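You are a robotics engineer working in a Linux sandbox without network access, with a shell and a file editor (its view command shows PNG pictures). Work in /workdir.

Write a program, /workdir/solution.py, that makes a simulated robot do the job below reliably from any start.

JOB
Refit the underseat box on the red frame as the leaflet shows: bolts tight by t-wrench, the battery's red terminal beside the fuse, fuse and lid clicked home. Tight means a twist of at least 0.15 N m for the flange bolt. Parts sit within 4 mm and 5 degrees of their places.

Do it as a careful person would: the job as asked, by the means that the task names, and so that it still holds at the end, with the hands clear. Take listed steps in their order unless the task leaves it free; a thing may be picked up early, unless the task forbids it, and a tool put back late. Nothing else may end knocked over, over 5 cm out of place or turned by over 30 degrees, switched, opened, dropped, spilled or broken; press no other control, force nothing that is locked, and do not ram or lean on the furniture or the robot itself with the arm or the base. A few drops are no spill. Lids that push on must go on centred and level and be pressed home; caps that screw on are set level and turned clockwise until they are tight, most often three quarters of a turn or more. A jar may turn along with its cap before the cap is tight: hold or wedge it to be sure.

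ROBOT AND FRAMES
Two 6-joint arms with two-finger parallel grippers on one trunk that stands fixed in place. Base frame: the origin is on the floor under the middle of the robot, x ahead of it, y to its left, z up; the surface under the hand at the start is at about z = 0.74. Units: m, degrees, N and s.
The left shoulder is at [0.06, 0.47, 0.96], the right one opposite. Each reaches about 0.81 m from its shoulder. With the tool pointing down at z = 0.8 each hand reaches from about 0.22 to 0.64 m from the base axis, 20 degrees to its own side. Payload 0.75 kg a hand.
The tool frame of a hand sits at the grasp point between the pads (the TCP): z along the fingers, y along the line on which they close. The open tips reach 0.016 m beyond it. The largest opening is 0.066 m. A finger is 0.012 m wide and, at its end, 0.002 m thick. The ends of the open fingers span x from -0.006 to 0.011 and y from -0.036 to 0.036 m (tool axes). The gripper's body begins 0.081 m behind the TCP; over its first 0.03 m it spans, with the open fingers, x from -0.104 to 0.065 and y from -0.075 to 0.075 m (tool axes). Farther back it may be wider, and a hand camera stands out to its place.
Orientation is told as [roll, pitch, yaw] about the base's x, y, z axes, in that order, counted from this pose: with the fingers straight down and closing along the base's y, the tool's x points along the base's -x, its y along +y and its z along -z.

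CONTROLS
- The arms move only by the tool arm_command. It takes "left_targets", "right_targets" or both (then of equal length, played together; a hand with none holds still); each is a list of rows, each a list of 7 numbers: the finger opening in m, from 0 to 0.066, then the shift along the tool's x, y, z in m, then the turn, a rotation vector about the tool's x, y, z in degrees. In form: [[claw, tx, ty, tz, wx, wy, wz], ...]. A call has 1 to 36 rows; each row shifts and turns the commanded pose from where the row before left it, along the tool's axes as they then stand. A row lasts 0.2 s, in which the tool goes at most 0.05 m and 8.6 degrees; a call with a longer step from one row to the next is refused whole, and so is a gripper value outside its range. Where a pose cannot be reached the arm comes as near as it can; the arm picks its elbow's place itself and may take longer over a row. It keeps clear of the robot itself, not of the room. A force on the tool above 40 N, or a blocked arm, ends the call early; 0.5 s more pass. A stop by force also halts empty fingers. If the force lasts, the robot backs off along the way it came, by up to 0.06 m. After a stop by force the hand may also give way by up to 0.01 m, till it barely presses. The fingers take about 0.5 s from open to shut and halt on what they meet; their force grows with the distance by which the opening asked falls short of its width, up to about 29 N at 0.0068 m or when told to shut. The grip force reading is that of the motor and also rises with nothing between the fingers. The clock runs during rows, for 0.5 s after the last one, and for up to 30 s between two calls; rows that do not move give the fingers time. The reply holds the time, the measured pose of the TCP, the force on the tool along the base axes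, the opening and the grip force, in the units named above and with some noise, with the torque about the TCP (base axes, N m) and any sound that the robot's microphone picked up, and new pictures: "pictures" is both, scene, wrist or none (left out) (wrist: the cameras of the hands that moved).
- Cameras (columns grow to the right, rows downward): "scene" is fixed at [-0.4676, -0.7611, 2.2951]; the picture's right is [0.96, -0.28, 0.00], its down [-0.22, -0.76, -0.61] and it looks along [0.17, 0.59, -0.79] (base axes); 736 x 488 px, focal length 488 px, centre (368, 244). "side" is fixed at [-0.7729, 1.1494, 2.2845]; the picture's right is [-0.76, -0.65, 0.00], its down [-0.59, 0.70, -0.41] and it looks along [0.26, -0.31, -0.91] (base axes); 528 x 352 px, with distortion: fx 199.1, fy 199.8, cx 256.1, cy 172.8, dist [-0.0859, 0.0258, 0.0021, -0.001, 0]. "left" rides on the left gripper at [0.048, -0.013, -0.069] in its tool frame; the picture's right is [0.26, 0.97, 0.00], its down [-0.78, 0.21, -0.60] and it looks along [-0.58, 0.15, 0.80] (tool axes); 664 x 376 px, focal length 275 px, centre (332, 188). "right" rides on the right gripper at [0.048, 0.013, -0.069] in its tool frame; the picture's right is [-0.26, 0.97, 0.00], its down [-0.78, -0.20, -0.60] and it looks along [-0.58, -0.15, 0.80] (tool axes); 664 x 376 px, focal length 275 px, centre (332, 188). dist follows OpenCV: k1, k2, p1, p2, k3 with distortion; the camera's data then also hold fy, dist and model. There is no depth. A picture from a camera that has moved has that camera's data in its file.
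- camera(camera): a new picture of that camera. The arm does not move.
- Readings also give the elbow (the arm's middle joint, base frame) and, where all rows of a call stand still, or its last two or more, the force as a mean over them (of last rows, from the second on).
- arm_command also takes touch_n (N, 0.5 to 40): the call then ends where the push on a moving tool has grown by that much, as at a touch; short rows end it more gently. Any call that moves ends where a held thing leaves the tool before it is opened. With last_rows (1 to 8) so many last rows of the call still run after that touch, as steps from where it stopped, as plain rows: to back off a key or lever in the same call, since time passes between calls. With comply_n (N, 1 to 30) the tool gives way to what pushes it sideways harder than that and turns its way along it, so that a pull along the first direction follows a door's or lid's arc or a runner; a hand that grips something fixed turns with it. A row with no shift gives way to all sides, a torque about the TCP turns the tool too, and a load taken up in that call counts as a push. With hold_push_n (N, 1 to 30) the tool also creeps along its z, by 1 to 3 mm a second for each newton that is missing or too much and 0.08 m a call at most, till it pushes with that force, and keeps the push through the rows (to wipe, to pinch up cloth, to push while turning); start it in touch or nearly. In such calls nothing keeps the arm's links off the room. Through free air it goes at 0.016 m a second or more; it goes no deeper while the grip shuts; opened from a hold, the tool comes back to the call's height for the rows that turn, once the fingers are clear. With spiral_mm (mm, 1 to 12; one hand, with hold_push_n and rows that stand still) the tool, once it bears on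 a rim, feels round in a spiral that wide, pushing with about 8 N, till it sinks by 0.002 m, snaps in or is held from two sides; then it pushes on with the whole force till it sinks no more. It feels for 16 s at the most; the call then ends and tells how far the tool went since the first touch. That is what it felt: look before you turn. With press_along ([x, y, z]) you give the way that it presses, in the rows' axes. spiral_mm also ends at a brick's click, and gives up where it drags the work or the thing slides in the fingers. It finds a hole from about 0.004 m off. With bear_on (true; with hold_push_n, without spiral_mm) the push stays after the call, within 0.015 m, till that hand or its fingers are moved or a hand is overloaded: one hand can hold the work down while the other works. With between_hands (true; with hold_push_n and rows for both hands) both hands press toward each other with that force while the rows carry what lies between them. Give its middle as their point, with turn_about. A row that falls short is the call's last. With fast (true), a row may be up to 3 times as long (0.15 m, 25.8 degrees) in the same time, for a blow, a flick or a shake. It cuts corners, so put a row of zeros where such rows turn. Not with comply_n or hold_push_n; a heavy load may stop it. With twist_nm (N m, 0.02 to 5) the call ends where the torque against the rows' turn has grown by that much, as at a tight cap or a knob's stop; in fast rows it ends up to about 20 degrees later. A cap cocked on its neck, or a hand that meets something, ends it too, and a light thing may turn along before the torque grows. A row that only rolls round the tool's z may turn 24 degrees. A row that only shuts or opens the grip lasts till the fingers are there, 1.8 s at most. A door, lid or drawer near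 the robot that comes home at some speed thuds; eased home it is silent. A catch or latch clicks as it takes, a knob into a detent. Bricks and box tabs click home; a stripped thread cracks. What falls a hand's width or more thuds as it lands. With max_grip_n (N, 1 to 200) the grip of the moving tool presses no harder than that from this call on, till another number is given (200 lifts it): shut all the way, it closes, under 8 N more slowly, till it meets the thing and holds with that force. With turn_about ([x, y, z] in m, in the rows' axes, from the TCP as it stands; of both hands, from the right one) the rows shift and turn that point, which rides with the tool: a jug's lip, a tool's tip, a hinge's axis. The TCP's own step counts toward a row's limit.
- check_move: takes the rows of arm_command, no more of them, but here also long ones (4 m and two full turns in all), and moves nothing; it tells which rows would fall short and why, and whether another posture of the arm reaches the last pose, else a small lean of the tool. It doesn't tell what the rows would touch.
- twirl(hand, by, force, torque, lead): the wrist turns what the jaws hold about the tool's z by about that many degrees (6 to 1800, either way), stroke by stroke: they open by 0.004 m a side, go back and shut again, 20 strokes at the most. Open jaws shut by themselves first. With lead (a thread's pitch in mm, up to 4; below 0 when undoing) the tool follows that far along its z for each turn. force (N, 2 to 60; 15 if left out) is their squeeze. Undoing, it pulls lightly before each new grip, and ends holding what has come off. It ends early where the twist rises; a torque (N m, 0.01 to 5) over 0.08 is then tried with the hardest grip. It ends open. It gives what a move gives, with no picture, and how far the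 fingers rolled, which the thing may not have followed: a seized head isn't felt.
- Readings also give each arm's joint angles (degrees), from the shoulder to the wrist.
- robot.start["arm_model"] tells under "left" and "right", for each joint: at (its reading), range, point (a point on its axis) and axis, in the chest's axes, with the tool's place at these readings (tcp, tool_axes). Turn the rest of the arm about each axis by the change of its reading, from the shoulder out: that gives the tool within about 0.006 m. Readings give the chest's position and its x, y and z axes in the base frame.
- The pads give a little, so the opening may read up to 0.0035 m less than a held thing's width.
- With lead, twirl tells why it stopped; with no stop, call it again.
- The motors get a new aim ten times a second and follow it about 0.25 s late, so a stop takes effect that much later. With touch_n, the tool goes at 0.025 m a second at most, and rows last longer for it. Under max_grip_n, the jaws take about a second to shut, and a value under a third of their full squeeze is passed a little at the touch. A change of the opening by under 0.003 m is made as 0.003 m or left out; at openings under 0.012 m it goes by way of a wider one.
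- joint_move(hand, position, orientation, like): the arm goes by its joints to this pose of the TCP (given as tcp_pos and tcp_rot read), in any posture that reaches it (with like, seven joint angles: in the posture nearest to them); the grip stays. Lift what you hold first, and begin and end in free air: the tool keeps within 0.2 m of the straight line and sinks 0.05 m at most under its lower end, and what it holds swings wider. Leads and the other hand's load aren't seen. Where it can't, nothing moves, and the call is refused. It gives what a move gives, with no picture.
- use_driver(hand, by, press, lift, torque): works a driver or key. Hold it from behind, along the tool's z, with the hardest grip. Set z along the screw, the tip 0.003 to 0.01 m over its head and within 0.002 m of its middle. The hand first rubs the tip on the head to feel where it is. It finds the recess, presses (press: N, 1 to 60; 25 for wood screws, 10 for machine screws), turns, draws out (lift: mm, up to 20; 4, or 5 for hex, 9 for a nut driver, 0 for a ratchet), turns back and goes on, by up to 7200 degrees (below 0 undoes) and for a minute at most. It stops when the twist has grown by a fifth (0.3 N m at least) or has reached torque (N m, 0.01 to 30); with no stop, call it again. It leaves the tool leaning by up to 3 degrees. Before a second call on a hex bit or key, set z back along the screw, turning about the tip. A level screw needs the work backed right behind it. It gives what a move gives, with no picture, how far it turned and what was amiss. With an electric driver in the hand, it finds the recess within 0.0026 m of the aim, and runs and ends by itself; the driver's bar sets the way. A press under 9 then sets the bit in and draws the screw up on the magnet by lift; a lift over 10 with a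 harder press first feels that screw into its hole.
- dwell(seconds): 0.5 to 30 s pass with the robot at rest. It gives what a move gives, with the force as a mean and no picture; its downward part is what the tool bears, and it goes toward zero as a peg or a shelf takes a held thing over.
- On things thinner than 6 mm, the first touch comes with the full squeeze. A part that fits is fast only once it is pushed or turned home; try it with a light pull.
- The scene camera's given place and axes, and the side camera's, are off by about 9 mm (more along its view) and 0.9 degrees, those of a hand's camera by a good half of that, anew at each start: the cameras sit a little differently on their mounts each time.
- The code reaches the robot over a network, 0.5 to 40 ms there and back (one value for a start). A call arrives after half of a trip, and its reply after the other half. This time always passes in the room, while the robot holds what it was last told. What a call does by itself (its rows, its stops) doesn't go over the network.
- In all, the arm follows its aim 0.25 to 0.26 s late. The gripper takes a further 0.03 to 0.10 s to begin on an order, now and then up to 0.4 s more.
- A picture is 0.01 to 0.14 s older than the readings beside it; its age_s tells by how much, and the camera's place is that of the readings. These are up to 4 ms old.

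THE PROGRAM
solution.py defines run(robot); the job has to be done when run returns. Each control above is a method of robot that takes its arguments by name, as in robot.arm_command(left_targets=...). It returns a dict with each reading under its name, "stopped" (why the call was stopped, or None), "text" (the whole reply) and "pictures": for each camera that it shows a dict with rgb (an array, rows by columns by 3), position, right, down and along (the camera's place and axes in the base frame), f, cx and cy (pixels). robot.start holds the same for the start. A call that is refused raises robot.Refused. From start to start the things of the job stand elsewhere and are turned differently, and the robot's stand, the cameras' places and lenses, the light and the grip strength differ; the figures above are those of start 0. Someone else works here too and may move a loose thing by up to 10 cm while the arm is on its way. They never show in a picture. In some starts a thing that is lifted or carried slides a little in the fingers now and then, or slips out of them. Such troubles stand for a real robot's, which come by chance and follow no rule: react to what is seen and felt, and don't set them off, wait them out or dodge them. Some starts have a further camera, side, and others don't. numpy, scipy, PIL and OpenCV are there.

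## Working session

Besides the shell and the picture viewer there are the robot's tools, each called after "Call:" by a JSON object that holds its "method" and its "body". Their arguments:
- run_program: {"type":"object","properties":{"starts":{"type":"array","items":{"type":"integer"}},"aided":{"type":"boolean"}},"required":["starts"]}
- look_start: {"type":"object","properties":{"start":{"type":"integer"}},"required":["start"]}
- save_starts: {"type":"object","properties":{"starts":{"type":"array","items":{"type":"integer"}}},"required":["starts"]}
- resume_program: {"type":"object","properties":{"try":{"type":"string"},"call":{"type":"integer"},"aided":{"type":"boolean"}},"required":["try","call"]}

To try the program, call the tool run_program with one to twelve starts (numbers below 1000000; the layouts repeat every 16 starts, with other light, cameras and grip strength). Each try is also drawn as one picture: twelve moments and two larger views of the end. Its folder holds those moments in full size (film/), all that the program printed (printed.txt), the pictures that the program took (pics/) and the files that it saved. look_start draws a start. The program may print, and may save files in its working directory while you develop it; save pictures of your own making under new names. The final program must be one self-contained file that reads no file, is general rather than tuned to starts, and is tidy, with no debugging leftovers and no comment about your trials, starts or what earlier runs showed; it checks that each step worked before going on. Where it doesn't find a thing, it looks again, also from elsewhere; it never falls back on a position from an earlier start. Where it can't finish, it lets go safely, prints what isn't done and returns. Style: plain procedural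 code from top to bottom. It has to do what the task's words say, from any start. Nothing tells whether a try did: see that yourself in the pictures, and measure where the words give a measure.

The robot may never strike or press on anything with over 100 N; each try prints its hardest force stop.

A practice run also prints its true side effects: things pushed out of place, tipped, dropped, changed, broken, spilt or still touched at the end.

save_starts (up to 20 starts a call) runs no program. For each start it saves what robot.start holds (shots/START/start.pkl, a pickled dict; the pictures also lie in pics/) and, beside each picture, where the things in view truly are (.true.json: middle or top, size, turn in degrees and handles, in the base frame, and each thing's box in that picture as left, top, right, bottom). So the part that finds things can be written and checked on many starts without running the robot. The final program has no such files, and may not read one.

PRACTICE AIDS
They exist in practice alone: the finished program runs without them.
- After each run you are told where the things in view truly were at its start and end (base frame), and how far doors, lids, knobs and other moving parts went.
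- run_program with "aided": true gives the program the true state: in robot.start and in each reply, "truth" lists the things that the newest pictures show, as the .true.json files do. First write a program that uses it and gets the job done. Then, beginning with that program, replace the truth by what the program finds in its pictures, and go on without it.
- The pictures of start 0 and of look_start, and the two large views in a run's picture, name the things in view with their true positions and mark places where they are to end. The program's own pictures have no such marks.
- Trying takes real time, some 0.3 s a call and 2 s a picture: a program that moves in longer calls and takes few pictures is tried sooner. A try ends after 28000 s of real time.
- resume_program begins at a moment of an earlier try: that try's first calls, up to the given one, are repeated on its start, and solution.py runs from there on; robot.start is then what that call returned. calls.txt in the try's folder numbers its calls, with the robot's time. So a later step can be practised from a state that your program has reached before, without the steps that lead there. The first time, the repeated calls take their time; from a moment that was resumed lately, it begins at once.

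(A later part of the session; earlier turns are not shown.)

```bash
cd /workdir; cat > dev/kin.py <<'E'
import numpy as np
from scipy.spatial.transform import Rotation as Rot
DOWN=np.diag([-1.,1,-1])
X,Y,Z=np.eye(3)
def rmat(rpy): return Rot.from_euler('xyz',rpy,degrees=True).as_matrix()@DOWN
def rpy_of(R): return Rot.from_matrix(R@DOWN).as_euler('xyz',degrees=True)
def rot(axis,deg): return Rot.from_rotvec(np.asarray(axis,float)*np.radians(deg)).as_matrix()
def rvec(R): return np.degrees(Rot.from_matrix(R).as_rotvec())
def unit(v): v=np.asarray(v,float); return v/np.linalg.norm(v)
def pose(R,p):
    T=np.eye(4);T[:3,:3]=R;T[:3,3]=p;return T
def inv(T): return pose(T[:3,:3].T,-T[:3,:3].T@T[:3,3])
def rz(d):
    c,s=np.cos(np.radians(d)),np.sin(np.radians(d)); return np.array([[c,-s,0],[s,c,0],[0,0,1.]])
def ry(d):
    c,s=np.cos(np.radians(d)),np.sin(np.radians(d)); return np.array([[c,0,s],[0,1.,0],[-s,0,c]])
SH={'left':np.array([0.06,0.47,0.96]),'right':np.array([0.06,-0.47,0.96])}
SG={'left':np.array([-1,1,1,-1,1,-1.]),'right':np.ones(6)}
UP=np.array([0.0595,0,0.3]); FORE=0.3; HAND=0.1998
LO=np.array([-175,-104,2,-175,-105,-175.]);HI=np.array([175,70,178,175,126,175.])
def q_of(reading,h): return np.array(reading[h+'_joint angles'])[[0,1,3,4,5,6]]*SG[h]
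def fk(h,q):
    R=rz(q[0])@ry(q[1]); p=SH[h]+R@UP
    R=R@ry(q[2]); p=p+R[:,2]*FORE
    R=R@rz(q[3])@ry(q[4])@rz(q[5])
    return pose(R,p+R[:,2]*HAND)
def wrap(a): return (np.asarray(a)+180)%360-180
def ik_all(h,T,margin=2.):
    w=T[:3,3]-T[:3,2]*HAND-SH[h]
    a=np.linalg.norm(UP); d=np.linalg.norm(w); off=np.degrees(np.arctan2(UP[0],UP[2]))
    c=(d*d-a*a-FORE**2)/(2*a*FORE)
    if abs(c)>0.998: return []
    e=np.arccos(c)
    q0=np.degrees(np.arctan2(w[1],w[0]))
    q1=np.degrees(np.arctan2(np.hypot(w[0],w[1]),w[2])-np.arctan2(FORE*np.sin(e),a+FORE*np.cos(e)))-off
    q2=np.degrees(e)+off
    M=(rz(q0)@ry(q1+q2)).T@T[:3,:3]
    b=np.degrees(np.arccos(np.clip(M[2,2],-1,1)))
    q3=np.degrees(np.arctan2(M[1,2],M[0,2]));q5=np.degrees(np.arctan2(M[2,1],-M[2,0]))
    out=[np.array([q0,q1,q2,q3,b,q5]),np.array([q0,q1,q2,wrap(q3+180),-b,wrap(q5+180)])]
    return [q for q in out if np.all(q>LO+margin) and np.all(q<HI-margin)]
def ik(h,T,near,margin=2.):
    s=ik_all(h,T,margin)
    return min(s,key=lambda q:np.abs(q-near).sum()) if s else None
def cam_pose(c): return pose(Rot.from_matrix(np.c_[c['right'],c['down'],c['along']]).as_matrix(),c['position'])
E
cat > dev/mot0.py <<'E'
import pickle,time
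class S: pass
LOG=[]
def call(name,**kw):
    r=getattr(S.robot,name)(**kw)
    e={k:v for k,v in r.items() if k!='pictures'}
    e['pictures']={c:{a:b for a,b in p.items()} for c,p in r.get('pictures',{}).items()}
    LOG.append((name,kw,e,{h:S.cmd[h].copy() for h in S.cmd}))
    if 't' in r: S.last=r
    return r
def dump():
    pickle.dump(LOG,open('log.pkl','wb'))
def meas(h): return pose(rmat(S.last[h+'_tcp_rot']),S.last[h+'_tcp_pos'])
def init(robot):
    S.robot=robot; S.last=robot.start
    S.cmd={h:meas(h) for h in('left','right')}
    S.q={h:q_of(S.last,h) for h in S.cmd}
    S.gap={h:0.066 for h in S.cmd}
    S.mount={'left':pose(np.array([[0.2565,0.9666,0],[-0.7752,0.2057,-0.5972],[-0.5772,0.1532,0.8021]]).T,[0.0477,-0.0127,-0.0697]),
             'right':pose(np.array([[-0.2565,0.9666,0],[-0.7752,-0.2057,-0.5972],[-0.5772,-0.1532,0.8021]]).T,[0.0477,0.0127,-0.0697])}
    for h in S.mount: S.mount[h][:3,:3]=Rot.from_matrix(S.mount[h][:3,:3]).as_matrix()
    LOG.append(('start',{},dict(robot.start),{h:S.cmd[h].copy() for h in S.cmd}))
def play(h,Ts,gap=None,**kw):
    if gap is not None: S.gap[h]=gap
    for i in range(0,len(Ts),36):
        rows=[]
        for T in Ts[i:i+36]:
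            D=inv(S.cmd[h])@T; S.cmd[h]=T
            rows.append([float(x) for x in (S.gap[h],*D[:3,3],*rvec(D[:3,:3]))])
        r=call('arm_command',**{h+'_targets':rows},**kw)
        if r['stopped'] or 'short' in r['text'] or 'reach' in r['text']: print('!!',r['text']);break
    return r
def jpath(h,q0,q1,step=0.04,ang=7.5):
    n=1
    while True:
        Ts=[fk(h,q0+(q1-q0)*i/n) for i in range(n+1)]
        m=max(max(np.linalg.norm(a[:3,3]-b[:3,3])/step,np.linalg.norm(rvec(a[:3,:3].T@b[:3,:3]))/ang) for a,b in zip(Ts,Ts[1:]))
        if m<=1: return Ts[1:]
        n=max(n+1,int(n*m))
def report(h):
    m=meas(h);T=S.cmd[h]
    print(h,'t',S.last['t'],'p',T[:3,3].round(3),'err',((m-T)[:3,3]*1000).round(1),rvec(m[:3,:3]@T[:3,:3].T).round(1),'q',S.q[h].round(0),'dq',(q_of(S.last,h)-S.q[h]).round(1),'F',S.last[h+'_wrist_force'])
def goq(h,q,gap=None,**kw):
    r=play(h,jpath(h,S.q[h],q),gap,**kw);S.q[h]=q;report(h);return r
def go(h,T,gap=None,**kw):
    q=ik(h,T,S.q[h])
    if q is None: print('unreachable',h,T[:3,3]);return None
    return goq(h,q,gap,**kw)
def view_pose(h,target,dist,tilt,az,spin=0,px=(332,120)):
    "camera at dist from target, looking tilt deg off vertical toward azimuth az; target lands at pixel px"
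    Rc=rz(az)@ry(-tilt)@np.array([[0,1,0],[1,0,0],[0,0,-1.]]).T@rz(spin)
    d=unit([(px[0]-332)/275.4,(px[1]-188)/275.4,1])
    return pose(Rc,np.array(target)-Rc@d*dist)@inv(S.mount[h])
def snap(h): return call('camera',camera=h)
E
cat > dev/e1.py <<'E'
def run(robot):
    init(robot)
    rng=np.random.default_rng(0)
    try:
        for g in (0.066,0.04,0.02,0.0):
            play('left',[S.cmd['left']]*3,g);snap('left')
            play('right',[S.cmd['right']]*3,g);snap('right')
        go('right',pose(rmat([0,0,0]),[0.4,-0.4,1.05]))
        def tour(h,targets):
            for tg,dist,n,zmin in targets:
                k=0
                for _ in range(3000):
                    T=view_pose(h,tg,dist*rng.uniform(.85,1.25),rng.uniform(0,50),rng.uniform(-100,100),rng.uniform(-30,30),(rng.uniform(250,420),rng.uniform(90,130)))
                    q=ik(h,T,S.q[h],6)
                    if q is None or abs(q[3])>70 or q[4]<20 or q[2]<30 or T[2,3]<zmin or T[2,2]>-0.5: continue
                    Ts=jpath(h,S.q[h],q)
                    def bad(t):
                        p=t[:3,3]
                        return p[2]<min(zmin,S.cmd[h][2,3])-0.012 or (p[1]>0.42 and p[2]<0.95) or (p[0]>0.62 and p[1]>0.1)
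                    if any(bad(t) for t in Ts): continue
                    goq(h,q);snap(h);k+=1
                    if k==n:break
        tour('left',[([0.58,0.47,0.76],0.3,5,0.96),([0.4,0.5,0.78],0.32,5,0.96),([0.39,0.38,0.76],0.26,5,0.93),([0.53,0.35,0.8],0.22,4,0.93),([0.48,0.2,0.84],0.22,7,0.93),([0.45,0.1,0.8],0.35,5,0.95)])
        go('left',pose(rmat([0,0,0]),[0.35,0.45,1.08]))
        tour('right',[([0.42,-0.25,0.82],0.2,8,0.91),([0.55,-0.32,0.8],0.32,8,0.93),([0.5,-0.13,0.84],0.22,7,0.92),([0.45,0.0,0.8],0.35,6,0.95)])
    finally: dump()
E
cat dev/kin.py dev/mot0.py dev/e1.py > solution.py
```

```text
(no output)
```

Call:
{"method": "run_program", "body": {"starts": [0], "aided": true}}

```text
start 0: the program ran to its end; ended at 198 s after 138 calls; force stops 0; side effects: none; picture: runs/004_start0/film.png
truly, at the start (base frame, m): underseat box middle [0.55, -0.319, 0.795], turned -29.0 degrees; slim battery middle [0.544, 0.352, 0.787], turned -114.0 degrees; flange bolt middle [0.442, 0.474, 0.747], turned -140.0 degrees; flange bolt middle [0.388, 0.484, 0.755], turned -108.0 degrees; flange bolt middle [0.429, 0.415, 0.747], turned 37.0 degrees; fuse block middle [0.307, 0.223, 0.748], turned -166.0 degrees; battery lid middle [0.597, 0.506, 0.749], turned 169.0 degrees; short t-wrench middle [0.395, 0.54, 0.83], turned 0.0 degrees; leaflet middle [0.794, 0.387, 0.873], turned -88.0 degrees
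truly, at the end (base frame, m): underseat box middle [0.55, -0.319, 0.795], turned -29.0 degrees; slim battery middle [0.544, 0.352, 0.787], turned -114.0 degrees; fuse block middle [0.307, 0.223, 0.748], turned -166.0 degrees; battery lid middle [0.597, 0.506, 0.749], turned 169.0 degrees; short t-wrench middle [0.395, 0.54, 0.83], turned 0.0 degrees
.8 -0.1] F [-17.5, 2.0, -6.3]
right t 160.2 p [ 0.534 -0.233  1.061] err [-1.1  0.6 -0.1] [0.7 0.5 0.4] q [ 28.  39.  30.  -3. 107.  96.] dq [-0.3 -0.1  0.1  1.  -0.  -0.3] F [1.9, 1.0, 2.2]
right t 164.4 p [ 0.525 -0.343  1.078] err [  2.4  -0.  -11.3] [ 0.7  1.4 -0.2] q [ 16.  37.  32.  -3. 118. -45.] dq [-0.5  0.8  0.9  1.  -0.5  0. ] F [21.7, 6.3, 7.1]
right t 166.2 p [ 0.519 -0.167  0.964] err [-2.5  3.1  6. ] [1.  0.3 0.4] q [ 37.  44.  42. -11.  95. -32.] dq [ 0.  -0.4 -0.5  0.9  0.5 -0.4] F [-2.6, -1.6, 2.4]
right t 168.3 p [ 0.464 -0.096  0.987] err [ -0.3  -0.8 -14.6] [-1.1  1.1  0.3] q [44. 41. 41. -5. 94. 31.] dq [-0.   1.1  0.7  0.1 -0.3 -0.3] F [6.3, 6.0, -2.7]
right t 170.1 p [ 0.457 -0.167  0.999] err [-0.6  1.9 -8.9] [-0.   0.9 -0.3] q [ 39.  25.  67.  -5.  83. -17.] dq [ 0.   0.9  0.3  0.6 -0.3  0.2] F [12.1, 10.9, 2.8]
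right t 174.2 p [ 0.415 -0.162  1.011] err [-1.7  1.3 -6.4] [-0.1  0.7  0.3] q [ 36.  11.  88.  12.  65. 105.] dq [ 0.1  0.5  0.4  0.5 -0.2 -0.5] F [10.3, 7.8, 0.9]
right t 179.2 p [ 0.467 -0.136  0.949] err [-2.  -0.5  0.9] [ 0.5  0.1 -0.3] q [ 40.  34.  62.  -2.  81. -43.] dq [-0.1 -0.6  1.   0.5 -0.5  0.1] F [-11.0, -9.6, -2.9]
right t 181.0 p [ 0.472 -0.148  0.988] err [-1.6  1.8  1.7] [0.5 0.1 0.6] q [ 39.  44.  36.  -2. 107.  -5.] dq [ 0.1 -0.3  0.   0.4 -0.1 -0.4] F [-14.3, -11.7, -3.9]
right t 185.3 p [ 0.416 -0.084  0.954] err [-0.6  0.7 -9.3] [-0.6  0.8  0.2] q [ 53.  33.  64. -15.  80. 141.] dq [-0.1  1.1 -0.   0.3 -0.1 -0.3] F [9.6, 14.2, 0.5]
right t 186.7 p [0.339 0.017 0.988] err [-2.3 -0.6 -9.2] [-0.9  0.2  0.1] q [ 61.  29.  64.  -2.  68. 135.] dq [ 0.3  0.4  0.8 -0.4 -0.4  0.1] F [7.5, 14.5, 2.3]
right t 189.7 p [ 0.389 -0.048  1.043] err [-1.2 -1.   1.4] [ 0.1 -0.2 -0.3] q [48. 31. 50. 10. 90. 40.] dq [ 0.1 -0.8  1.  -0.1 -0.6  0.1] F [-9.5, -11.3, -5.9]
right t 191.2 p [ 0.427 -0.075  1.002] err [-1.3  1.5  2.5] [ 0.6 -0.  -0.5] q [45. 41. 39.  6. 99.  3.] dq [ 0.1 -0.3  0.1  0.4 -0.2  0.5] F [-12.8, -13.3, -5.6]
right t 193.6 p [ 0.437 -0.083  1.008] err [ 1.   0.6 -9.4] [-0.2  1.  -0.7] q [ 49.  25.  67. -10.  70. -44.] dq [-0.2  1.  -0.1  0.4 -0.   0.5] F [10.8, 12.7, 2.4]
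right t 196.2 p [ 0.378 -0.032  1.039] err [ 0.6 -1.6  2.4] [ 0.2 -0.4  0. ] q [ 49.  41.  33.  13. 103.   3.] dq [-0.2 -0.8  1.  -0.2 -0.5 -0.3] F [-11.8, -14.5, -7.1]
right t 197.7 p [ 0.36  -0.114  1.037] err [-1.5  1.  -5.6] [-0.3  0.7 -0.3] q [ 46.  14.  77.  10.  79. -37.] dq [ 0.2  0.4  0.4  0.2 -0.   0.4] F [8.7, 9.7, 2.7]
```

```bash
cd /workdir; R=runs/004_start0; ls $R; grep -c . $R/printed.txt; grep -n '!!' $R/printed.txt; ls $R/pics/*.png | wc -l; cat > dev/ld.py <<'E'
import pickle,sys,numpy as np
sys.path.insert(0,'/workdir/dev')
from kin import *
np.set_printoptions(precision=4,suppress=True,linewidth=200)
def views(run):
    L=pickle.load(open(f'/workdir/runs/{run}/log.pkl','rb'))
    V=[];last=None
    for i,(n,kw,e,cmd) in enumerate(L):
        if 't' in e: last=e
        for h,p in e.get('pictures',{}).items():
            if h in('left','right'):
                V.append(dict(h=h,rgb=p['rgb'],T=cam_pose(p),q=q_of(last,h),tcp=pose(rmat(last[h+'_tcp_rot']),last[h+'_tcp_pos']),gap=last[h+'_finger_gap'],call=i,cmd=cmd[h],age=p['age_s'],truth=e.get('truth'),last=last))
    return V
def sheet(ims,out,cols=3,sc=0.75,labels=None):
    import cv2
    ims=[cv2.resize(np.ascontiguousarray(i),None,fx=sc,fy=sc,interpolation=cv2.INTER_AREA if sc<1 else cv2.INTER_CUBIC) for i in ims]
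    h=max(i.shape[0] for i in ims);w=max(i.shape[1] for i in ims)
    M=np.zeros((h*((len(ims)+cols-1)//cols),w*cols,3),np.uint8)
    for j,i in enumerate(ims):
        if i.ndim==2: i=np.dstack([i]*3)
        i=i.copy()
        if labels is not None: cv2.putText(i,str(labels[j]),(3,14),0,0.5,(255,255,0),1)
        M[(j//cols)*h:(j//cols)*h+i.shape[0],(j%cols)*w:(j%cols)*w+i.shape[1]]=i
    cv2.imwrite(out,M[:,:,::-1])
E
python3 - <<'E'
import sys; sys.path.insert(0,'dev')
from ld import *
V=views('004_start0')
print(len(V))
for v in V[:12]+V[30:36]: print(v['h'],v['gap'],(inv(v['tcp'])@v['T'])[:3,2:].T.ravel(), (fk(v['h'],v['q'])-v['tcp'])[:3,3])
idx=[4,6,8,10,12,15,17,19,20,22,24,26,28,30,32,34,36,38]
sheet([V[i]['rgb'] for i in idx],'tmp/a.png',3,0.75,idx)
E
```

```text
calls.txt
film
film.png
log.pkl
pics
printed.txt
solution.py
62
72
70
right 0.0661 [-0.5777 -0.1532  0.8018  0.0484  0.0121 -0.0692] [-0.0003  0.0002  0.    ]
left 0.0661 [-0.5779  0.1516  0.8019  0.0479 -0.0127 -0.0698] [-0.      0.0001  0.0002]
left 0.0661 [-0.578   0.1515  0.8018  0.0479 -0.0127 -0.0699] [-0.      0.0001  0.0002]
right 0.0661 [-0.5773 -0.1545  0.8018  0.0484  0.0122 -0.0693] [-0.0002  0.0002  0.0001]
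left 0.0399 [-0.5767  0.1515  0.8028  0.0479 -0.0127 -0.07  ] [-0.0001  0.0001  0.0001]
right 0.0399 [-0.5772 -0.1529  0.8021  0.0485  0.0123 -0.0691] [-0.0001 -0.0001 -0.0002]
left 0.0199 [-0.5767  0.1514  0.8028  0.0479 -0.0127 -0.07  ] [0.0001 0.     0.0007]
right 0.0199 [-0.5773 -0.154   0.8019  0.0484  0.0121 -0.0693] [-0.0004 -0.0003  0.0003]
left 0.0 [-0.5778  0.1514  0.802   0.0479 -0.0127 -0.0699] [-0.0002 -0.0002  0.0002]
right 0.0 [-0.5767 -0.1534  0.8024  0.0481  0.0118 -0.0691] [-0.0002 -0.0002 -0.0003]
left 0.0 [-0.5782  0.153   0.8014  0.0482 -0.0126 -0.0695] [ 0.      0.0004 -0.0003]
left 0.0 [-0.5772  0.1525  0.8022  0.048  -0.0131 -0.0698] [-0.0001  0.0002  0.0004]
left 0.0 [-0.5769  0.152   0.8025  0.0477 -0.0126 -0.0699] [-0.     -0.0004  0.0003]
left 0.0 [-0.5772  0.1531  0.8021  0.0479 -0.0128 -0.0697] [-0.0001 -0.0003  0.0005]
left 0.0 [-0.5769  0.1519  0.8026  0.0479 -0.0124 -0.0696] [ 0.      0.0002 -0.    ]
left 0.0 [-0.5773  0.1519  0.8023  0.0479 -0.0127 -0.0698] [-0.      0.0001  0.0003]
left 0.0 [-0.5771  0.1529  0.8022  0.0478 -0.013  -0.0696] [-0.0001  0.0002 -0.0005]
left 0.0 [-0.5773  0.152   0.8023  0.0478 -0.0126 -0.0695] [-0.     -0.0004  0.0005]
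```

View /workdir/tmp/a.png

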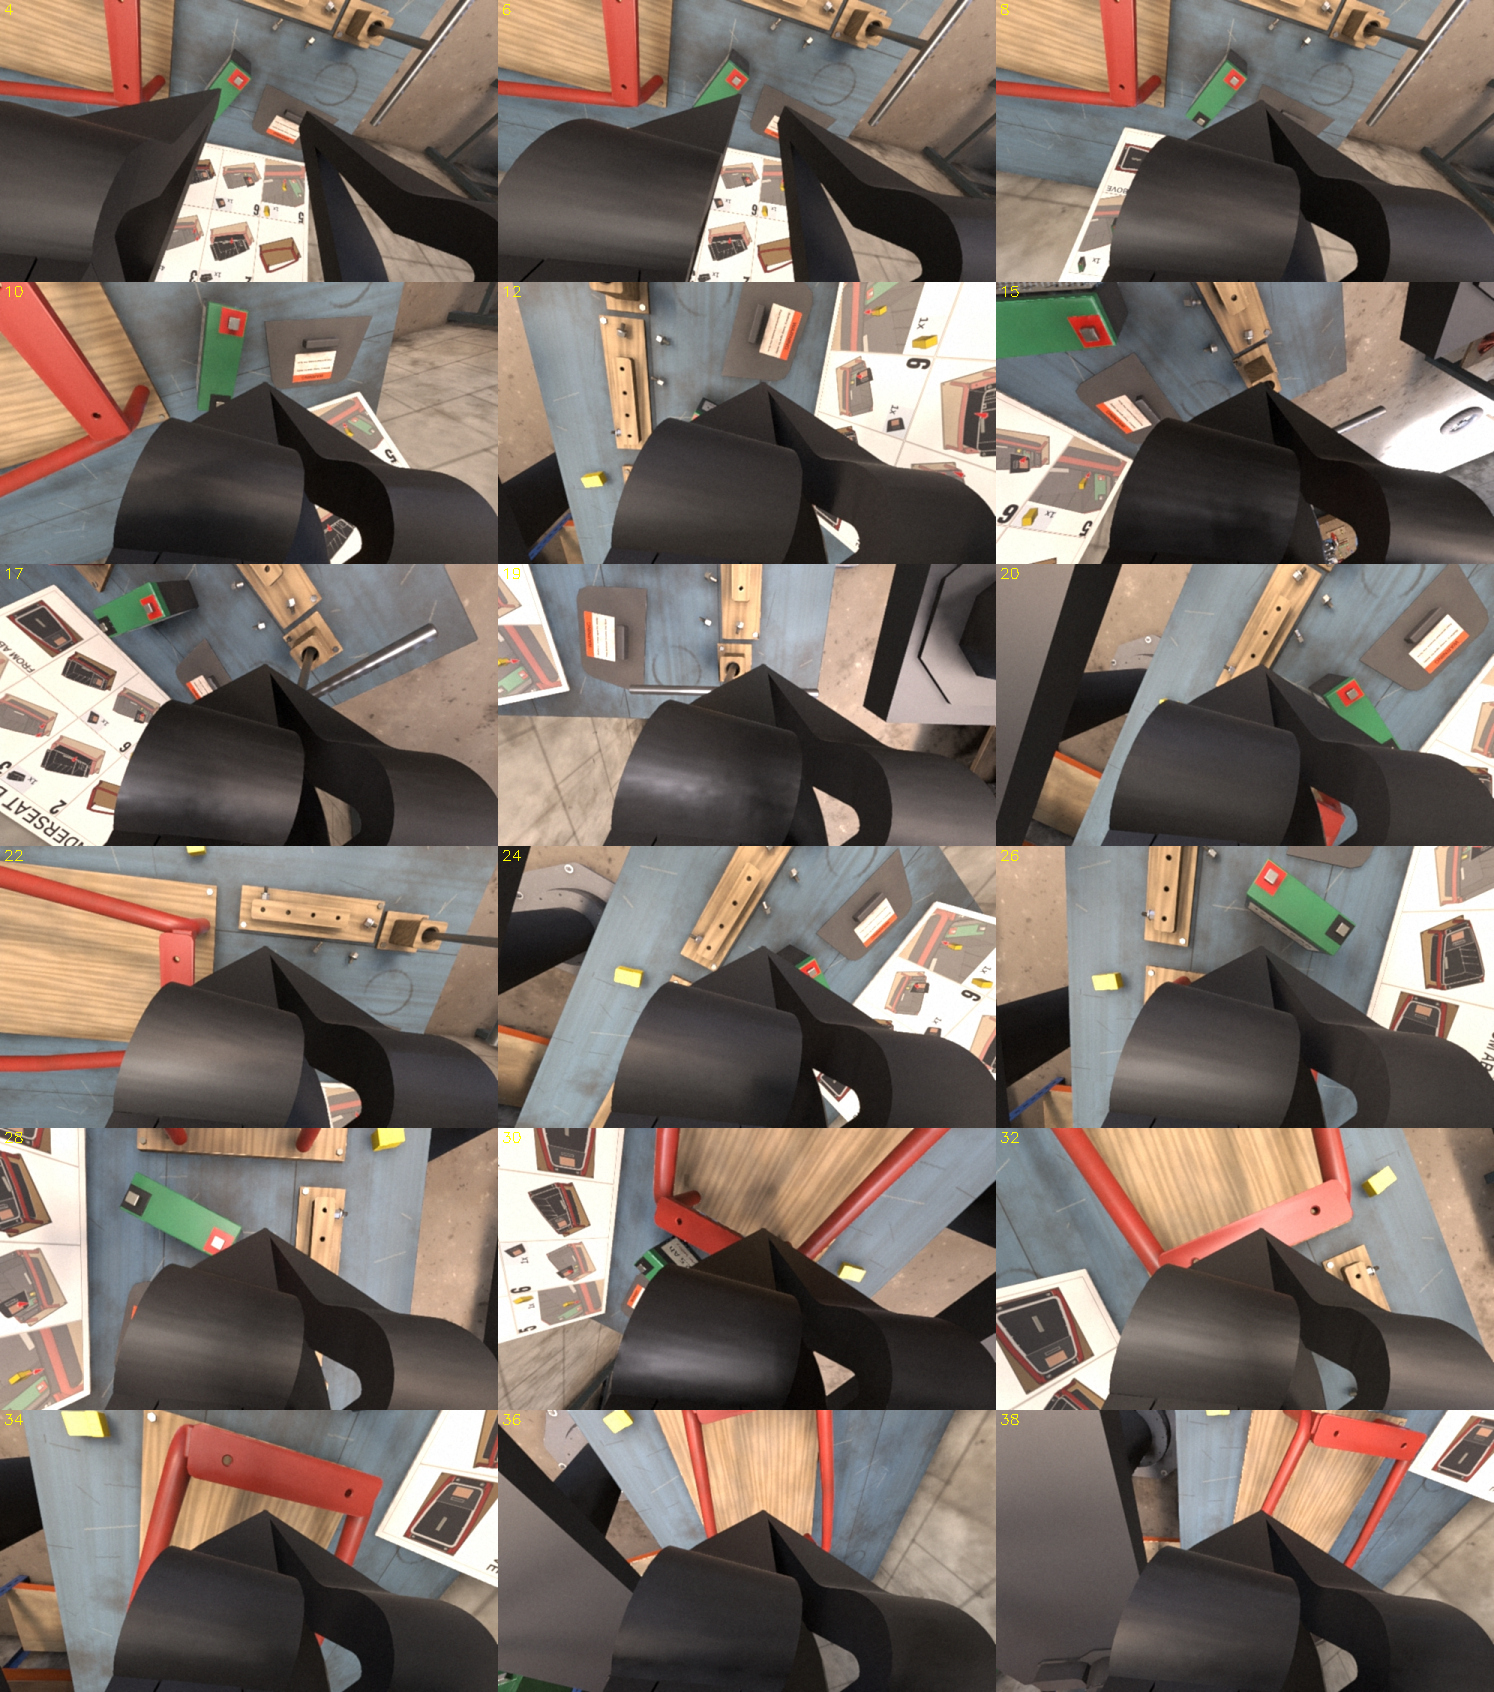

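```bash
cd /workdir; python3 - <<'E'
import sys; sys.path.insert(0,'dev')
from ld import *
V=views('004_start0')
idx=[40,41,42,44,45,47,48,49,50,52,53,54,57,60,64]
sheet([V[i]['rgb'][:260] for i in idx],'tmp/a.png',3,0.85,idx)
E
```

```text
(no output)
```

View /workdir/tmp/a.png

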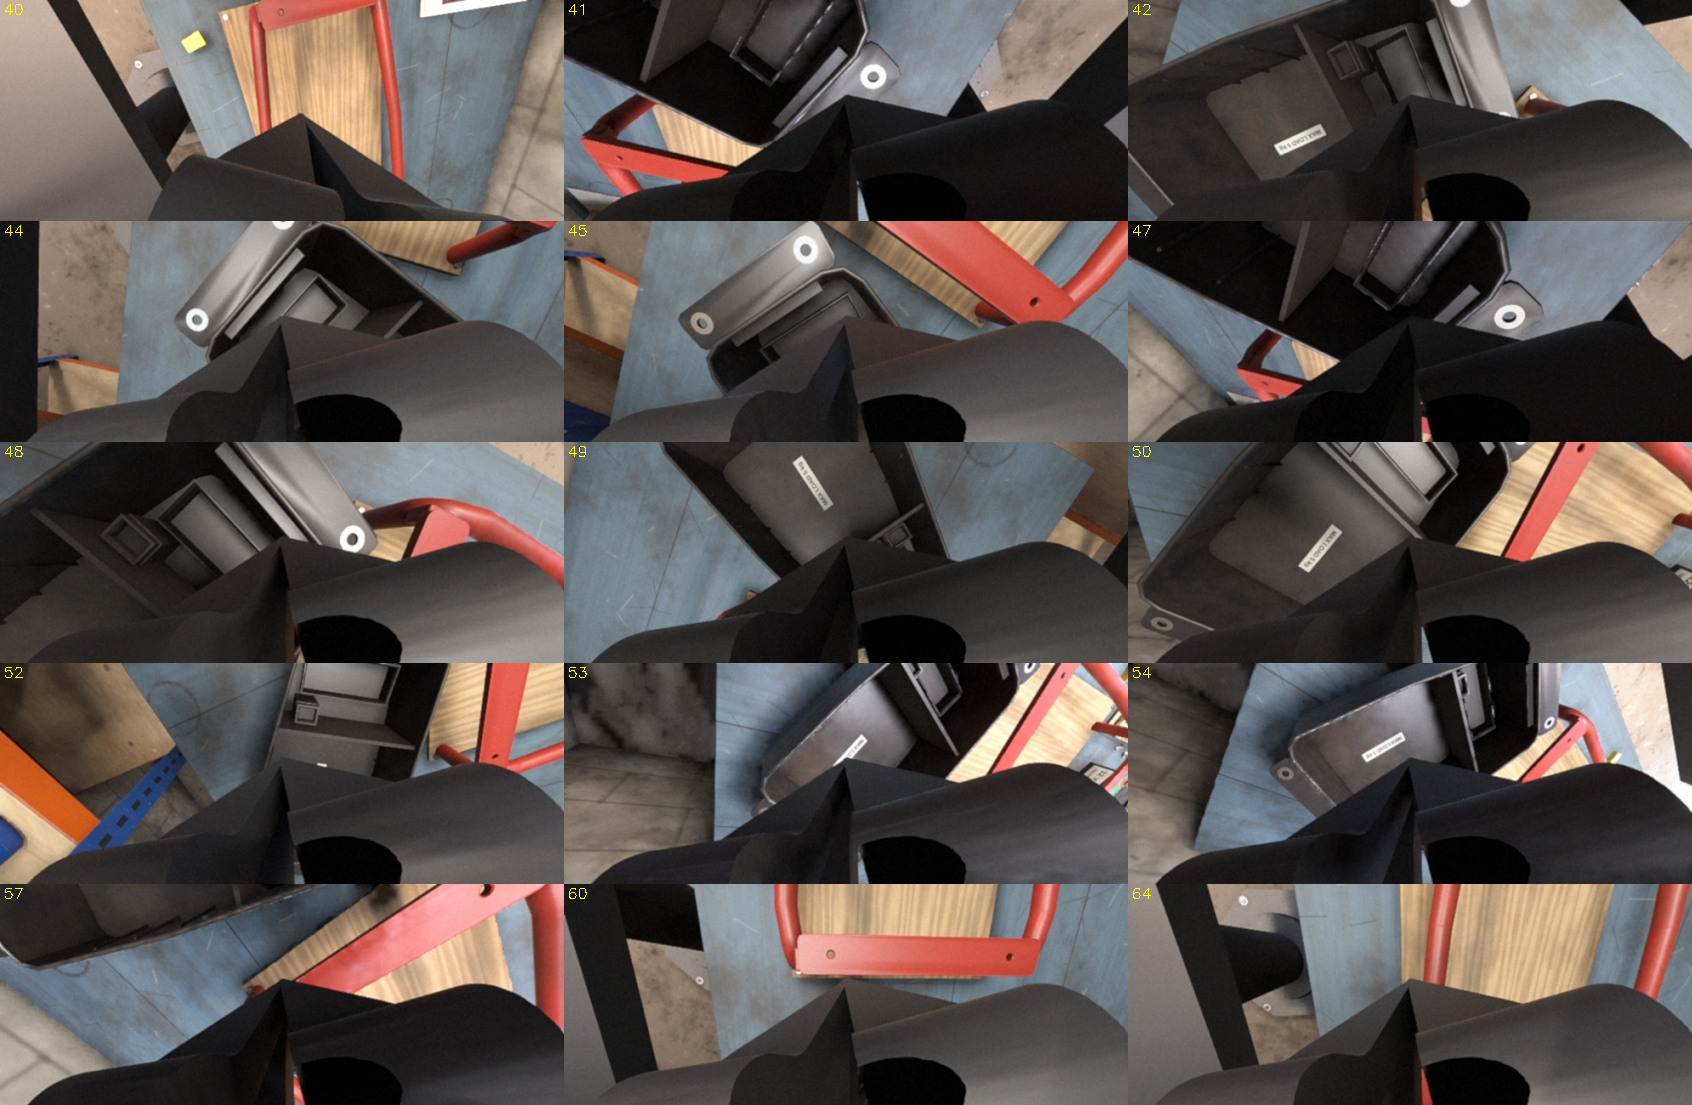

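```bash
cd /workdir; cat > dev/ba0.py <<'E'
from ld import *
import cv2, scipy.sparse as sp, scipy.sparse.linalg as spl
F=275.4;CX=332-0.5;CY=188-0.5
K=np.array([[F,0,CX],[0,F,CY],[0,0,1]])
def finger_masks(V):
    M={}
    for h in('left','right'):
        for g in set(round(v['gap'],2) for v in V):
            ims=[v['rgb'].astype(np.float32).mean(2) for v in V if v['h']==h and round(v['gap'],2)==g]
            if len(ims)<6: continue
            m=np.percentile(np.array(ims),60,axis=0)<85
            m=cv2.morphologyEx(m.astype(np.uint8),cv2.MORPH_OPEN,np.ones((9,9)))
            M[h,g]=cv2.dilate(m,np.ones((15,15)))
    return M
def feats(v,mask,z=0.74,res=0.0008):
    T=v['T'];c=T[:3,3]
    # footprint
    d=T[:3,:3]@np.linalg.inv(K)@np.array([332,130,1]);ctr=c+d*(z-c[2])/min(d[2],-0.5)
    N=1000;x0,y0=ctr[0]-N*res/2,ctr[1]-N*res/2
    A=np.array([[0,res,x0-c[0]],[res,0,y0-c[1]],[0,0,z-c[2]]])
    H=K@T[:3,:3].T@A
    g=cv2.cvtColor(v['rgb'],cv2.COLOR_RGB2GRAY)
    w=cv2.warpPerspective(g,H,(N,N),flags=cv2.INTER_CUBIC|cv2.WARP_INVERSE_MAP,borderMode=cv2.BORDER_REPLICATE)
    ok=255*(1-mask);ok[:4]=0;ok[-4:]=0;ok[:,:4]=0;ok[:,-4:]=0
    m=cv2.warpPerspective(ok,H,(N,N),flags=cv2.INTER_NEAREST|cv2.WARP_INVERSE_MAP)
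    uu,vv=np.meshgrid(np.arange(N),np.arange(N));dep=H[2,0]*uu+H[2,1]*vv+H[2,2]
    m[(dep<0.02)|(dep>0.6)]=0
    s=cv2.SIFT_create(3000,contrastThreshold=0.008,edgeThreshold=8,enable_precise_upscale=True)
    kp=s.detect(cv2.GaussianBlur(w,(0,0),0.8),m)
    seen=set();k2=[]
    for k in kp:
        key=(round(k.pt[0]),round(k.pt[1]))
        if key in seen or k.size<2.5 or k.size>20: continue
        seen.add(key);k.angle=0;k2.append(k)
    kp,des=s.compute(w,k2)
    if not kp: return np.zeros((0,2)),np.zeros((0,128),np.float32)
    P=np.array([k.pt for k in kp]);p=np.c_[P,np.ones(len(P))]@H.T
    des=np.sqrt(des/des.sum(1,keepdims=True))
    return p[:,:2]/p[:,2:],des.astype(np.float32)
def rays(T,uv):
    d=np.c_[(uv[:,0]-CX)/F,(uv[:,1]-CY)/F,np.ones(len(uv))]@T[:3,:3].T
    return d/np.linalg.norm(d,axis=1,keepdims=True)
def project(T,P):
    p=(np.atleast_2d(P)-T[:3,3])@T[:3,:3]
    return np.c_[p[:,0]/p[:,2]*F+CX,p[:,1]/p[:,2]*F+CY]
def on_plane(T,uv,z):
    d=rays(T,np.atleast_2d(np.array(uv,float)));return T[:3,3]+d*((z-T[2,3])/d[:,2])[:,None]
def triang(Ts,uvs):
    A=np.zeros((3,3));b=np.zeros(3)
    for T,uv in zip(Ts,uvs):
        d=rays(T,np.array([uv],float))[0];M=np.eye(3)-np.outer(d,d);A+=M;b+=M@T[:3,3]
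    return np.linalg.solve(A+1e-9*np.eye(3),b)
def ba(Ts,T0,P,oi,oj,uv,sp_=0.015,sr=np.radians(3),iters=15,c=1.0):
    n=len(Ts);m=len(P);Ts=[t.copy() for t in Ts];P=P.copy()
    for it in range(iters):
        Rs=np.array([t[:3,:3] for t in Ts])[oi];cs=np.array([t[:3,3] for t in Ts])[oi]
        d=P[oj]-cs;p=np.einsum('nij,ni->nj',Rs,d)
        r=np.c_[p[:,0]/p[:,2]*F+CX,p[:,1]/p[:,2]*F+CY]-uv
        e=np.linalg.norm(r,axis=1);cc=max(c,20*0.6**it);w=1/np.sqrt(1+(e/cc)**2)/0.5
        Jp=np.zeros((len(r),2,3));Jp[:,0,0]=Jp[:,1,1]=F/p[:,2];Jp[:,0,2]=-F*p[:,0]/p[:,2]**2;Jp[:,1,2]=-F*p[:,1]/p[:,2]**2
        JP=np.einsum('nak,nik->nai',Jp,Rs)*w[:,None,None]
        Jr=np.cross(JP,d[:,None,:])
        rows=np.repeat(np.arange(2*len(r)),9)
        cols=np.repeat(np.c_[6*oi[:,None]+np.arange(6),6*n+3*oj[:,None]+np.arange(3)],2,axis=0).ravel()
        J=sp.csr_matrix((np.concatenate([-JP,Jr,JP],2).ravel(),(rows,cols)),shape=(2*len(r),6*n+3*m))
        pw=np.r_[np.tile([1/sp_]*3+[1/sr]*3,n),np.zeros(3*m)]
        pr=np.r_[np.concatenate([np.r_[t[:3,3]-t0[:3,3],np.radians(rvec(t[:3,:3]@t0[:3,:3].T))] for t,t0 in zip(Ts,T0)]),np.zeros(3*m)]
        H=(J.T@J+sp.diags(pw**2+np.r_[np.zeros(6*n),np.full(3*m,1e3)])).tocsc();g=J.T@(r*w[:,None]).ravel()+pw**2*pr
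        B=H[6*n:,6*n:].tobsr((3,3));Bi=sp.bsr_matrix((np.linalg.inv(B.data),B.indices,B.indptr),shape=B.shape).tocsr()
        W=H[:6*n,6*n:];WB=W@Bi
        Sx=(H[:6*n,:6*n]-WB@W.T).toarray()
        dx=-np.linalg.solve(Sx,g[:6*n]-WB@g[6*n:]);dP=-Bi@(g[6*n:]+W.T@dx)
        for i in range(n):
            Ts[i][:3,3]+=dx[6*i:6*i+3];Ts[i][:3,:3]=Rot.from_rotvec(dx[6*i+3:6*i+6]).as_matrix()@Ts[i][:3,:3]
        P+=dP.reshape(-1,3)
    return Ts,P,e
def tracks(FE,pairs):
    par={}
    def find(a):
        while par.setdefault(a,a)!=a: par[a]=par[par[a]];a=par[a]
        return a
    for i,j,a,b in pairs:
        for x,y in zip(a,b): par[find((i,x))]=find((j,y))
    G={}
    for k in list(par): G.setdefault(find(k),[]).append(k)
    out=[]
    for g in G.values():
        vs=[i for i,_ in g]
        g=[k for k in g if vs.count(k[0])==1]
        if len(g)>=2: out.append(g)
    return out
def match(V,FE,Ts,tol):
    pairs=[]
    for i in range(len(V)):
        for j in range(i):
            (a,da),(b,db)=FE[i],FE[j]
            if len(a)<5 or len(b)<5: continue
            A=on_plane(Ts[i],a,0.76);B=on_plane(Ts[j],b,0.76)
            D=np.linalg.norm(A[:,None,:2]-B[None,:,:2],axis=2)
            Sm=da@db.T;Sm[D>0.09]=0
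            k=Sm.argmax(1);s=Sm[np.arange(len(a)),k];S2=Sm.copy();S2[np.arange(len(a)),k]=0
            ok=(Sm.argmax(0)[k]==np.arange(len(a)))&(s>0.9)&((1-s)<0.6*(1-S2.max(1)))
            ia=np.where(ok)[0];ib=k[ok]
            if len(ia)<8: continue
            if tol is None:
                H,inl=cv2.findHomography(a[ia],b[ib],cv2.RANSAC,2.5)
                if H is None or inl.sum()<10: continue
                inl=inl.ravel()>0
            else:
                ra,rb=rays(Ts[i],a[ia]),rays(Ts[j],b[ib]);t=Ts[j][:3,3]-Ts[i][:3,3]
                if np.linalg.norm(t)<0.01: continue
                nn=np.cross(t,ra);nn/=np.linalg.norm(nn,axis=1,keepdims=True)
                inl=np.abs((nn*rb).sum(1))*F<tol
                if inl.sum()<5: continue
            pairs.append((i,j,ia[inl],ib[inl]))
    return pairs
def solve(V,FE):
    T0=[v['T'] for v in V];Ts=T0
    for tol in (None,4,1.5):
        pairs=match(V,FE,Ts,tol);tr=tracks(FE,pairs)
        if tol is None: P=np.array([np.mean([on_plane(Ts[i],FE[i][0][k],0.745)[0] for i,k in g],0) for g in tr])
        else:
            tr=[g for g in tr if len(g)>=3]
            P=np.array([triang([Ts[i] for i,k in g],[FE[i][0][k] for i,k in g]) for g in tr])
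            ok=(P[:,2]>0.7)&(P[:,2]<1.02);P=P[ok];tr=[g for g,o in zip(tr,ok) if o]
        oi=np.array([i for g in tr for i,k in g]);oj=np.array([j for j,g in enumerate(tr) for _ in g]);uv=np.array([FE[i][0][k] for g in tr for i,k in g])
        Ts,P,e=ba(Ts,T0,P,oi,oj,uv)
        cnt=np.bincount(oi[e<1.5],minlength=len(V))
        print(len(pairs),len(tr),len(e),np.median(e),(e<1.5).mean(),cnt)
    return Ts,P,oi,oj,uv,e,cnt
if __name__=='__main__':
    run=sys.argv[1]
    V=views(run);M=finger_masks(V)
    V=[v for v in V if (v['h'],round(v['gap'],2)) in M]
    FE=[feats(v,M[v['h'],round(v['gap'],2)].copy()) for v in V]
    print([len(f[0]) for f in FE])
    R=solve(V,FE)
    pickle.dump((V,R),open(f'/workdir/tmp/ba_{run}.pkl','wb'))
    for v,T,c in zip(V,R[0],R[-1]): print(v['h'][0],c,v['q'],((T-v['T'])[:3,3]*1000).round(1),rvec(T[:3,:3]@v['T'][:3,:3].T).round(2))
E
cd dev; time python3 ba0.py 004_start0
```

```text
[1627, 817, 1303, 1355, 1328, 1027, 1269, 1372, 1595, 1247, 1791, 1503, 1174, 1246, 1602, 1370, 1417, 1219, 1238, 1053, 1183, 1522, 1189, 1120, 1020, 1582, 1004, 1185, 1320, 1661, 1252, 1166, 1302, 519, 556, 436, 519, 562, 545, 457, 380, 933, 600, 676, 841, 772, 911, 793, 947, 826, 679, 816, 759, 696, 737, 701, 573, 938, 884, 925, 1145, 963]
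627 4374 14863 0.3357007964489274 0.9284801184148557 [418 152 367 363 395 236 200 313 260 222 342 310 331 402 608 268 496 328 335 290 314 365 164 218 294 503 232 193 388 563 202 321 414  49  70   0  88  57  36  30  31 157 128  88  22  42  56 104  74
 157 131 195 118 143 115  21 144 153 164 221 212 187]
827 2589 12886 0.47013137618923817 0.807620673599255 [323 100 294 284 274 202 153 259 218 200 274 248 244 323 475 207 392 274 233 232 226 259 152 169 229 368 168 182 256 413 157 220 295  18  54   3  45  44  31  25  39 112 107  41  21   6  30  65  42
  92 118 131  90 108  79  42  97  97 108 166 136 157]
809 2468 12347 0.43421652006260897 0.8613428363165141 [322 101 297 294 289 210 158 256 228 195 287 246 249 327 478 224 401 275 247 235 231 271 157 169 231 381 168 173 270 419 159 231 308  19  53   6  42  44  31  28  40 119 110  45  20   9  32  62  42
  88 122 132  91 105  82  45 101  97 113 163 151 156]
l 322 [-12.8   7.4  82.3  -0.1  91.2 -12.7] [ 0.3 -7.1  1.2] [-1.09 -1.09  0.77]
r 101 [ 64.5  39.8  41.1   0.  100.2  64.2] [10.1 -4.1  3.5] [ 0.26  1.22 -0.99]
l 297 [-19.7  26.9  69.1  14.2  89.6   6.3] [-3.7 -7.9  0.1] [-1.21 -1.3   0.69]
l 294 [ -5.1  49.1  31.3  13.8 112.8  87.8] [-8.9 -5.2  2.5] [-1.16 -1.61  0.41]
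l 289 [-9.2 28.5 60.9 17.8 91.6 90.9] [-9.  -3.9  1. ] [-1.51 -1.54  0.46]
l 210 [-12.4  32.4  58.8   8.9  85.2 -91.4] [ 2.8 -0.3  6.1] [-1.32 -0.8   0.73]
l 158 [ -6.7  30.7  64.1  11.7  95.6 -13.1] [-0.3 -7.3  0.8] [-0.95 -1.52  0.6 ]
l 256 [-17.   10.4  96.6  12.2  86.4 -67.7] [ 4.7 -2.8  1.8] [-1.13 -0.89  0.89]
l 228 [ 37.  -15.8 113.4 -10.1  80.6 102.1] [-1.6 -8.6  0. ] [-0.54 -1.9   1.07]
l 195 [ 15.8 -10.5 118.8 -18.   66.7  -8.5] [ 6.2 -6.3  3.8] [-0.61 -1.29  1.33]
l 287 [ 13.6  -8.6  99.6 -12.9  77.1 -78.2] [4.5 0.6 3.8] [-1.15 -1.06  0.9 ]
l 246 [ 16.6  -6.4 106.7 -14.6  84.5 -56.4] [ 6.4 -2.2  2.5] [-0.62 -1.13  1.09]
l 249 [-27.5  16.2  85.9  12.7 100.2  50. ] [-7.8 -4.1 -0.2] [-1.39 -1.25  0.7 ]
l 327 [-22.3  -2.6 109.9   0.5  82.2  30.9] [-4.1 -7.4  0.8] [-1.13 -1.16  1.01]
l 478 [-21.   19.4  79.   -6.1  98.7 -11.1] [-1.2 -7.1  1.1] [-0.91 -1.    0.89]
l 224 [ 14.7 -11.8 123.2 -33.   72.7 -57.2] [7.  0.2 3.2] [-0.65 -0.77  1.28]
l 401 [-28.8   0.2 105.1  17.5  81.6  39. ] [-7.  -5.1 -1.8] [-1.56 -1.17  0.74]
l 275 [-33.7  41.7  51.3  13.1  98.9 -29.7] [-1.  -5.   1.5] [-1.16 -0.81  0.6 ]
l 247 [-30.   32.9  63.5  20.4  98.1  66.4] [-9.5 -2.   0.8] [-1.56 -1.17  0.47]
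l 235 [-16.5  14.3  97.9   7.6  62.4 -13.1] [ 0.9 -7.9  2.9] [-1.18 -1.11  1.07]
l 231 [  3.2  14.4 100.7 -34.7  69.3 -59.7] [5.7 0.2 4.8] [-0.76 -0.63  1.31]
l 271 [-28.8  34.1  45.6 -10.7 106.9   3.5] [-4.7 -5.1  3.2] [-1.17 -0.78  0.65]
l 157 [ -39.7   20.5   78.     8.    69.  -140.9] [1.8 5.1 5.9] [-1.7 -0.   0.8]
l 169 [-39.7  45.2  41.   18.1  98.5  76.6] [-10.7   1.5   1.1] [-1.82 -0.88  0.44]
l 231 [-14.1  34.5  69.8 -32.4  84.8 -59.1] [ 4.2 -2.   5.4] [-0.81 -0.4   1.16]
l 381 [-23.8  35.6  50.3 -19.9 100.6 -56. ] [ 1.  -4.   4.2] [-0.89 -0.5   0.8 ]
l 168 [-38.1  27.4  74.6  12.8  80.9  50.3] [-8.9 -1.8  0.8] [-1.69 -0.88  0.79]
l 173 [-41.5  42.3  47.   11.8  92.5 -87.1] [ 2.2 -1.3  4.7] [-1.2  -0.32  0.63]
l 270 [-33.4   6.2  80.6  -1.   78.2  83.8] [-9.3  0.4 -0.5] [-1.9  -0.59  0.69]
l 419 [-31.4  30.4  47.7 -18.9 102.8 -49. ] [-0.3 -3.4  4. ] [-1.08 -0.38  0.64]
l 159 [-47.   -6.3  98.1   4.3  79.8  48.9] [-8.2 -1.5 -0.8] [-1.83 -0.4   0.7 ]
l 231 [-53.4  11.5  78.6  16.2  88.2  58.5] [-9.4  1.9 -2.3] [-1.87 -0.35  0.49]
l 308 [-44.1  21.4  47.7  11.5 109.4  77.2] [-9.5  2.1 -1. ] [-1.75 -0.61  0.22]
r 19 [ 27.4   1.  112.    3.3  60.  -95.2] [-3.6 13.6  2.8] [ 2.26  1.3  -2.05]
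r 53 [ 34.1  27.5  69.4  -8.2  98.2 -18.6] [3.4 5.9 0.8] [ 1.83  0.66 -1.65]
r 6 [ 27.3   9.  107.3  -1.7  58.3  -0.7] [ 0.1 -5.3 -7.2] [ 1.74 -0.95 -1.01]
r 42 [18.2 11.3 97.  22.5 69.2 69.7] [-0.9 -1.2  3.2] [ 1.    0.71 -1.83]
r 44 [29.2 23.7 75.9 10.2 78.8 70.8] [-0.1 -4.1  3.6] [ 0.94  0.76 -1.51]
r 31 [ 46.3  15.4  92.7 -12.6  80.2  -8.7] [5.2 7.6 1.6] [ 1.44  1.01 -2.19]
r 28 [ 22.    1.6 117.   11.1  45.  -99.6] [-1.4 13.5  4.3] [ 2.3   1.02 -2.04]
r 40 [27.2 36.9 64.8  9.4 99.5 -9.2] [4.1 4.2 2.6] [ 1.91  0.28 -1.61]
r 119 [ 34.3  23.9  63.4 -27.2  92.9 -99.4] [-6.2  7.1 -4.9] [ 2.26  1.37 -1.49]
r 110 [ 18.   22.   70.2   8.8  88.8 -15.1] [3.1 5.5 3.8] [ 2.11  0.21 -1.42]
r 45 [  8.2  24.5  59.   16.7 104.6  71.5] [-6.9 -6.1  3.5] [ 1.76  0.21 -0.68]
r 20 [20.3  3.  85.5 -2.8 89.8 25.6] [-1.2 -8.   1.5] [ 3.56  0.74 -2.39]
r 9 [ -6.7  31.   47.8  14.6 108.7 -35.8] [-0.2 12.   3.9] [ 1.65 -0.65 -1.06]
r 32 [ -5.9  36.3  34.1  15.8 117.9 -51.5] [-3.5  5.   0.8] [ 2.95 -0.89 -0.58]
r 62 [ 27.3  39.1  30.3  -1.8 106.7  95.5] [-5.2 -7.9  4. ] [ 1.15  1.04 -0.49]
r 42 [ 16.   37.4  32.7  -2.5 117.8 -45.4] [-0.2  5.8  0.7] [ 2.45  0.1  -0.68]
r 88 [ 37.4  43.2  41.3  -9.9  95.2 -32.8] [3.5 7.9 3. ] [ 1.56  0.93 -1.08]
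r 122 [44.4 42.2 42.2 -4.5 94.1 30.4] [10.8 -1.2  6. ] [ 1.02  1.61 -1.16]
r 132 [ 39.4  25.9  67.1  -4.5  82.4 -16.5] [4.9 6.3 3.2] [ 1.8  1.  -1.5]
r 91 [ 36.2  11.5  88.   12.9  65.  104.5] [-1.8 -5.8  0.9] [ 1.04  1.42 -1.52]
r 105 [ 40.2  33.1  62.6  -2.   80.7 -43.2] [2.8 8.1 3.1] [ 1.86  1.24 -1.55]
r 82 [ 39.   43.9  35.7  -2.  106.9  -5. ] [5.7 1.1 3. ] [ 1.86  0.7  -0.89]
r 45 [ 52.8  33.6  63.9 -14.7  80.  141.1] [-2.1 -8.3  2.1] [ 0.3   1.75 -1.86]
r 101 [ 61.2  29.4  64.9  -2.5  67.9 134.8] [ 2.8 -9.3 -0.7] [ 0.27  1.92 -1.78]
r 97 [48.4 30.  50.7 10.1 89.  40.1] [10.3 -2.7  6.2] [ 0.94  1.64 -0.99]
r 113 [45.1 40.3 39.6  6.  99.   3.9] [7.5 2.4 4. ] [ 1.37  1.07 -0.9 ]
r 163 [ 49.   25.8  67.4  -9.4  70.4 -43.5] [2.2 8.1 2.6] [ 1.76  1.54 -1.47]
r 151 [ 49.3  40.   33.6  12.5 102.4   2.6] [7.7 2.9 3.1] [ 1.26  1.09 -0.62]
r 156 [ 45.9  14.3  77.7  10.1  78.8 -36.2] [ 3.3 10.3  3.7] [ 1.62  1.4  -1.47]
real	3m52.021s
user	7m5.449s
sys	0m10.093s
```

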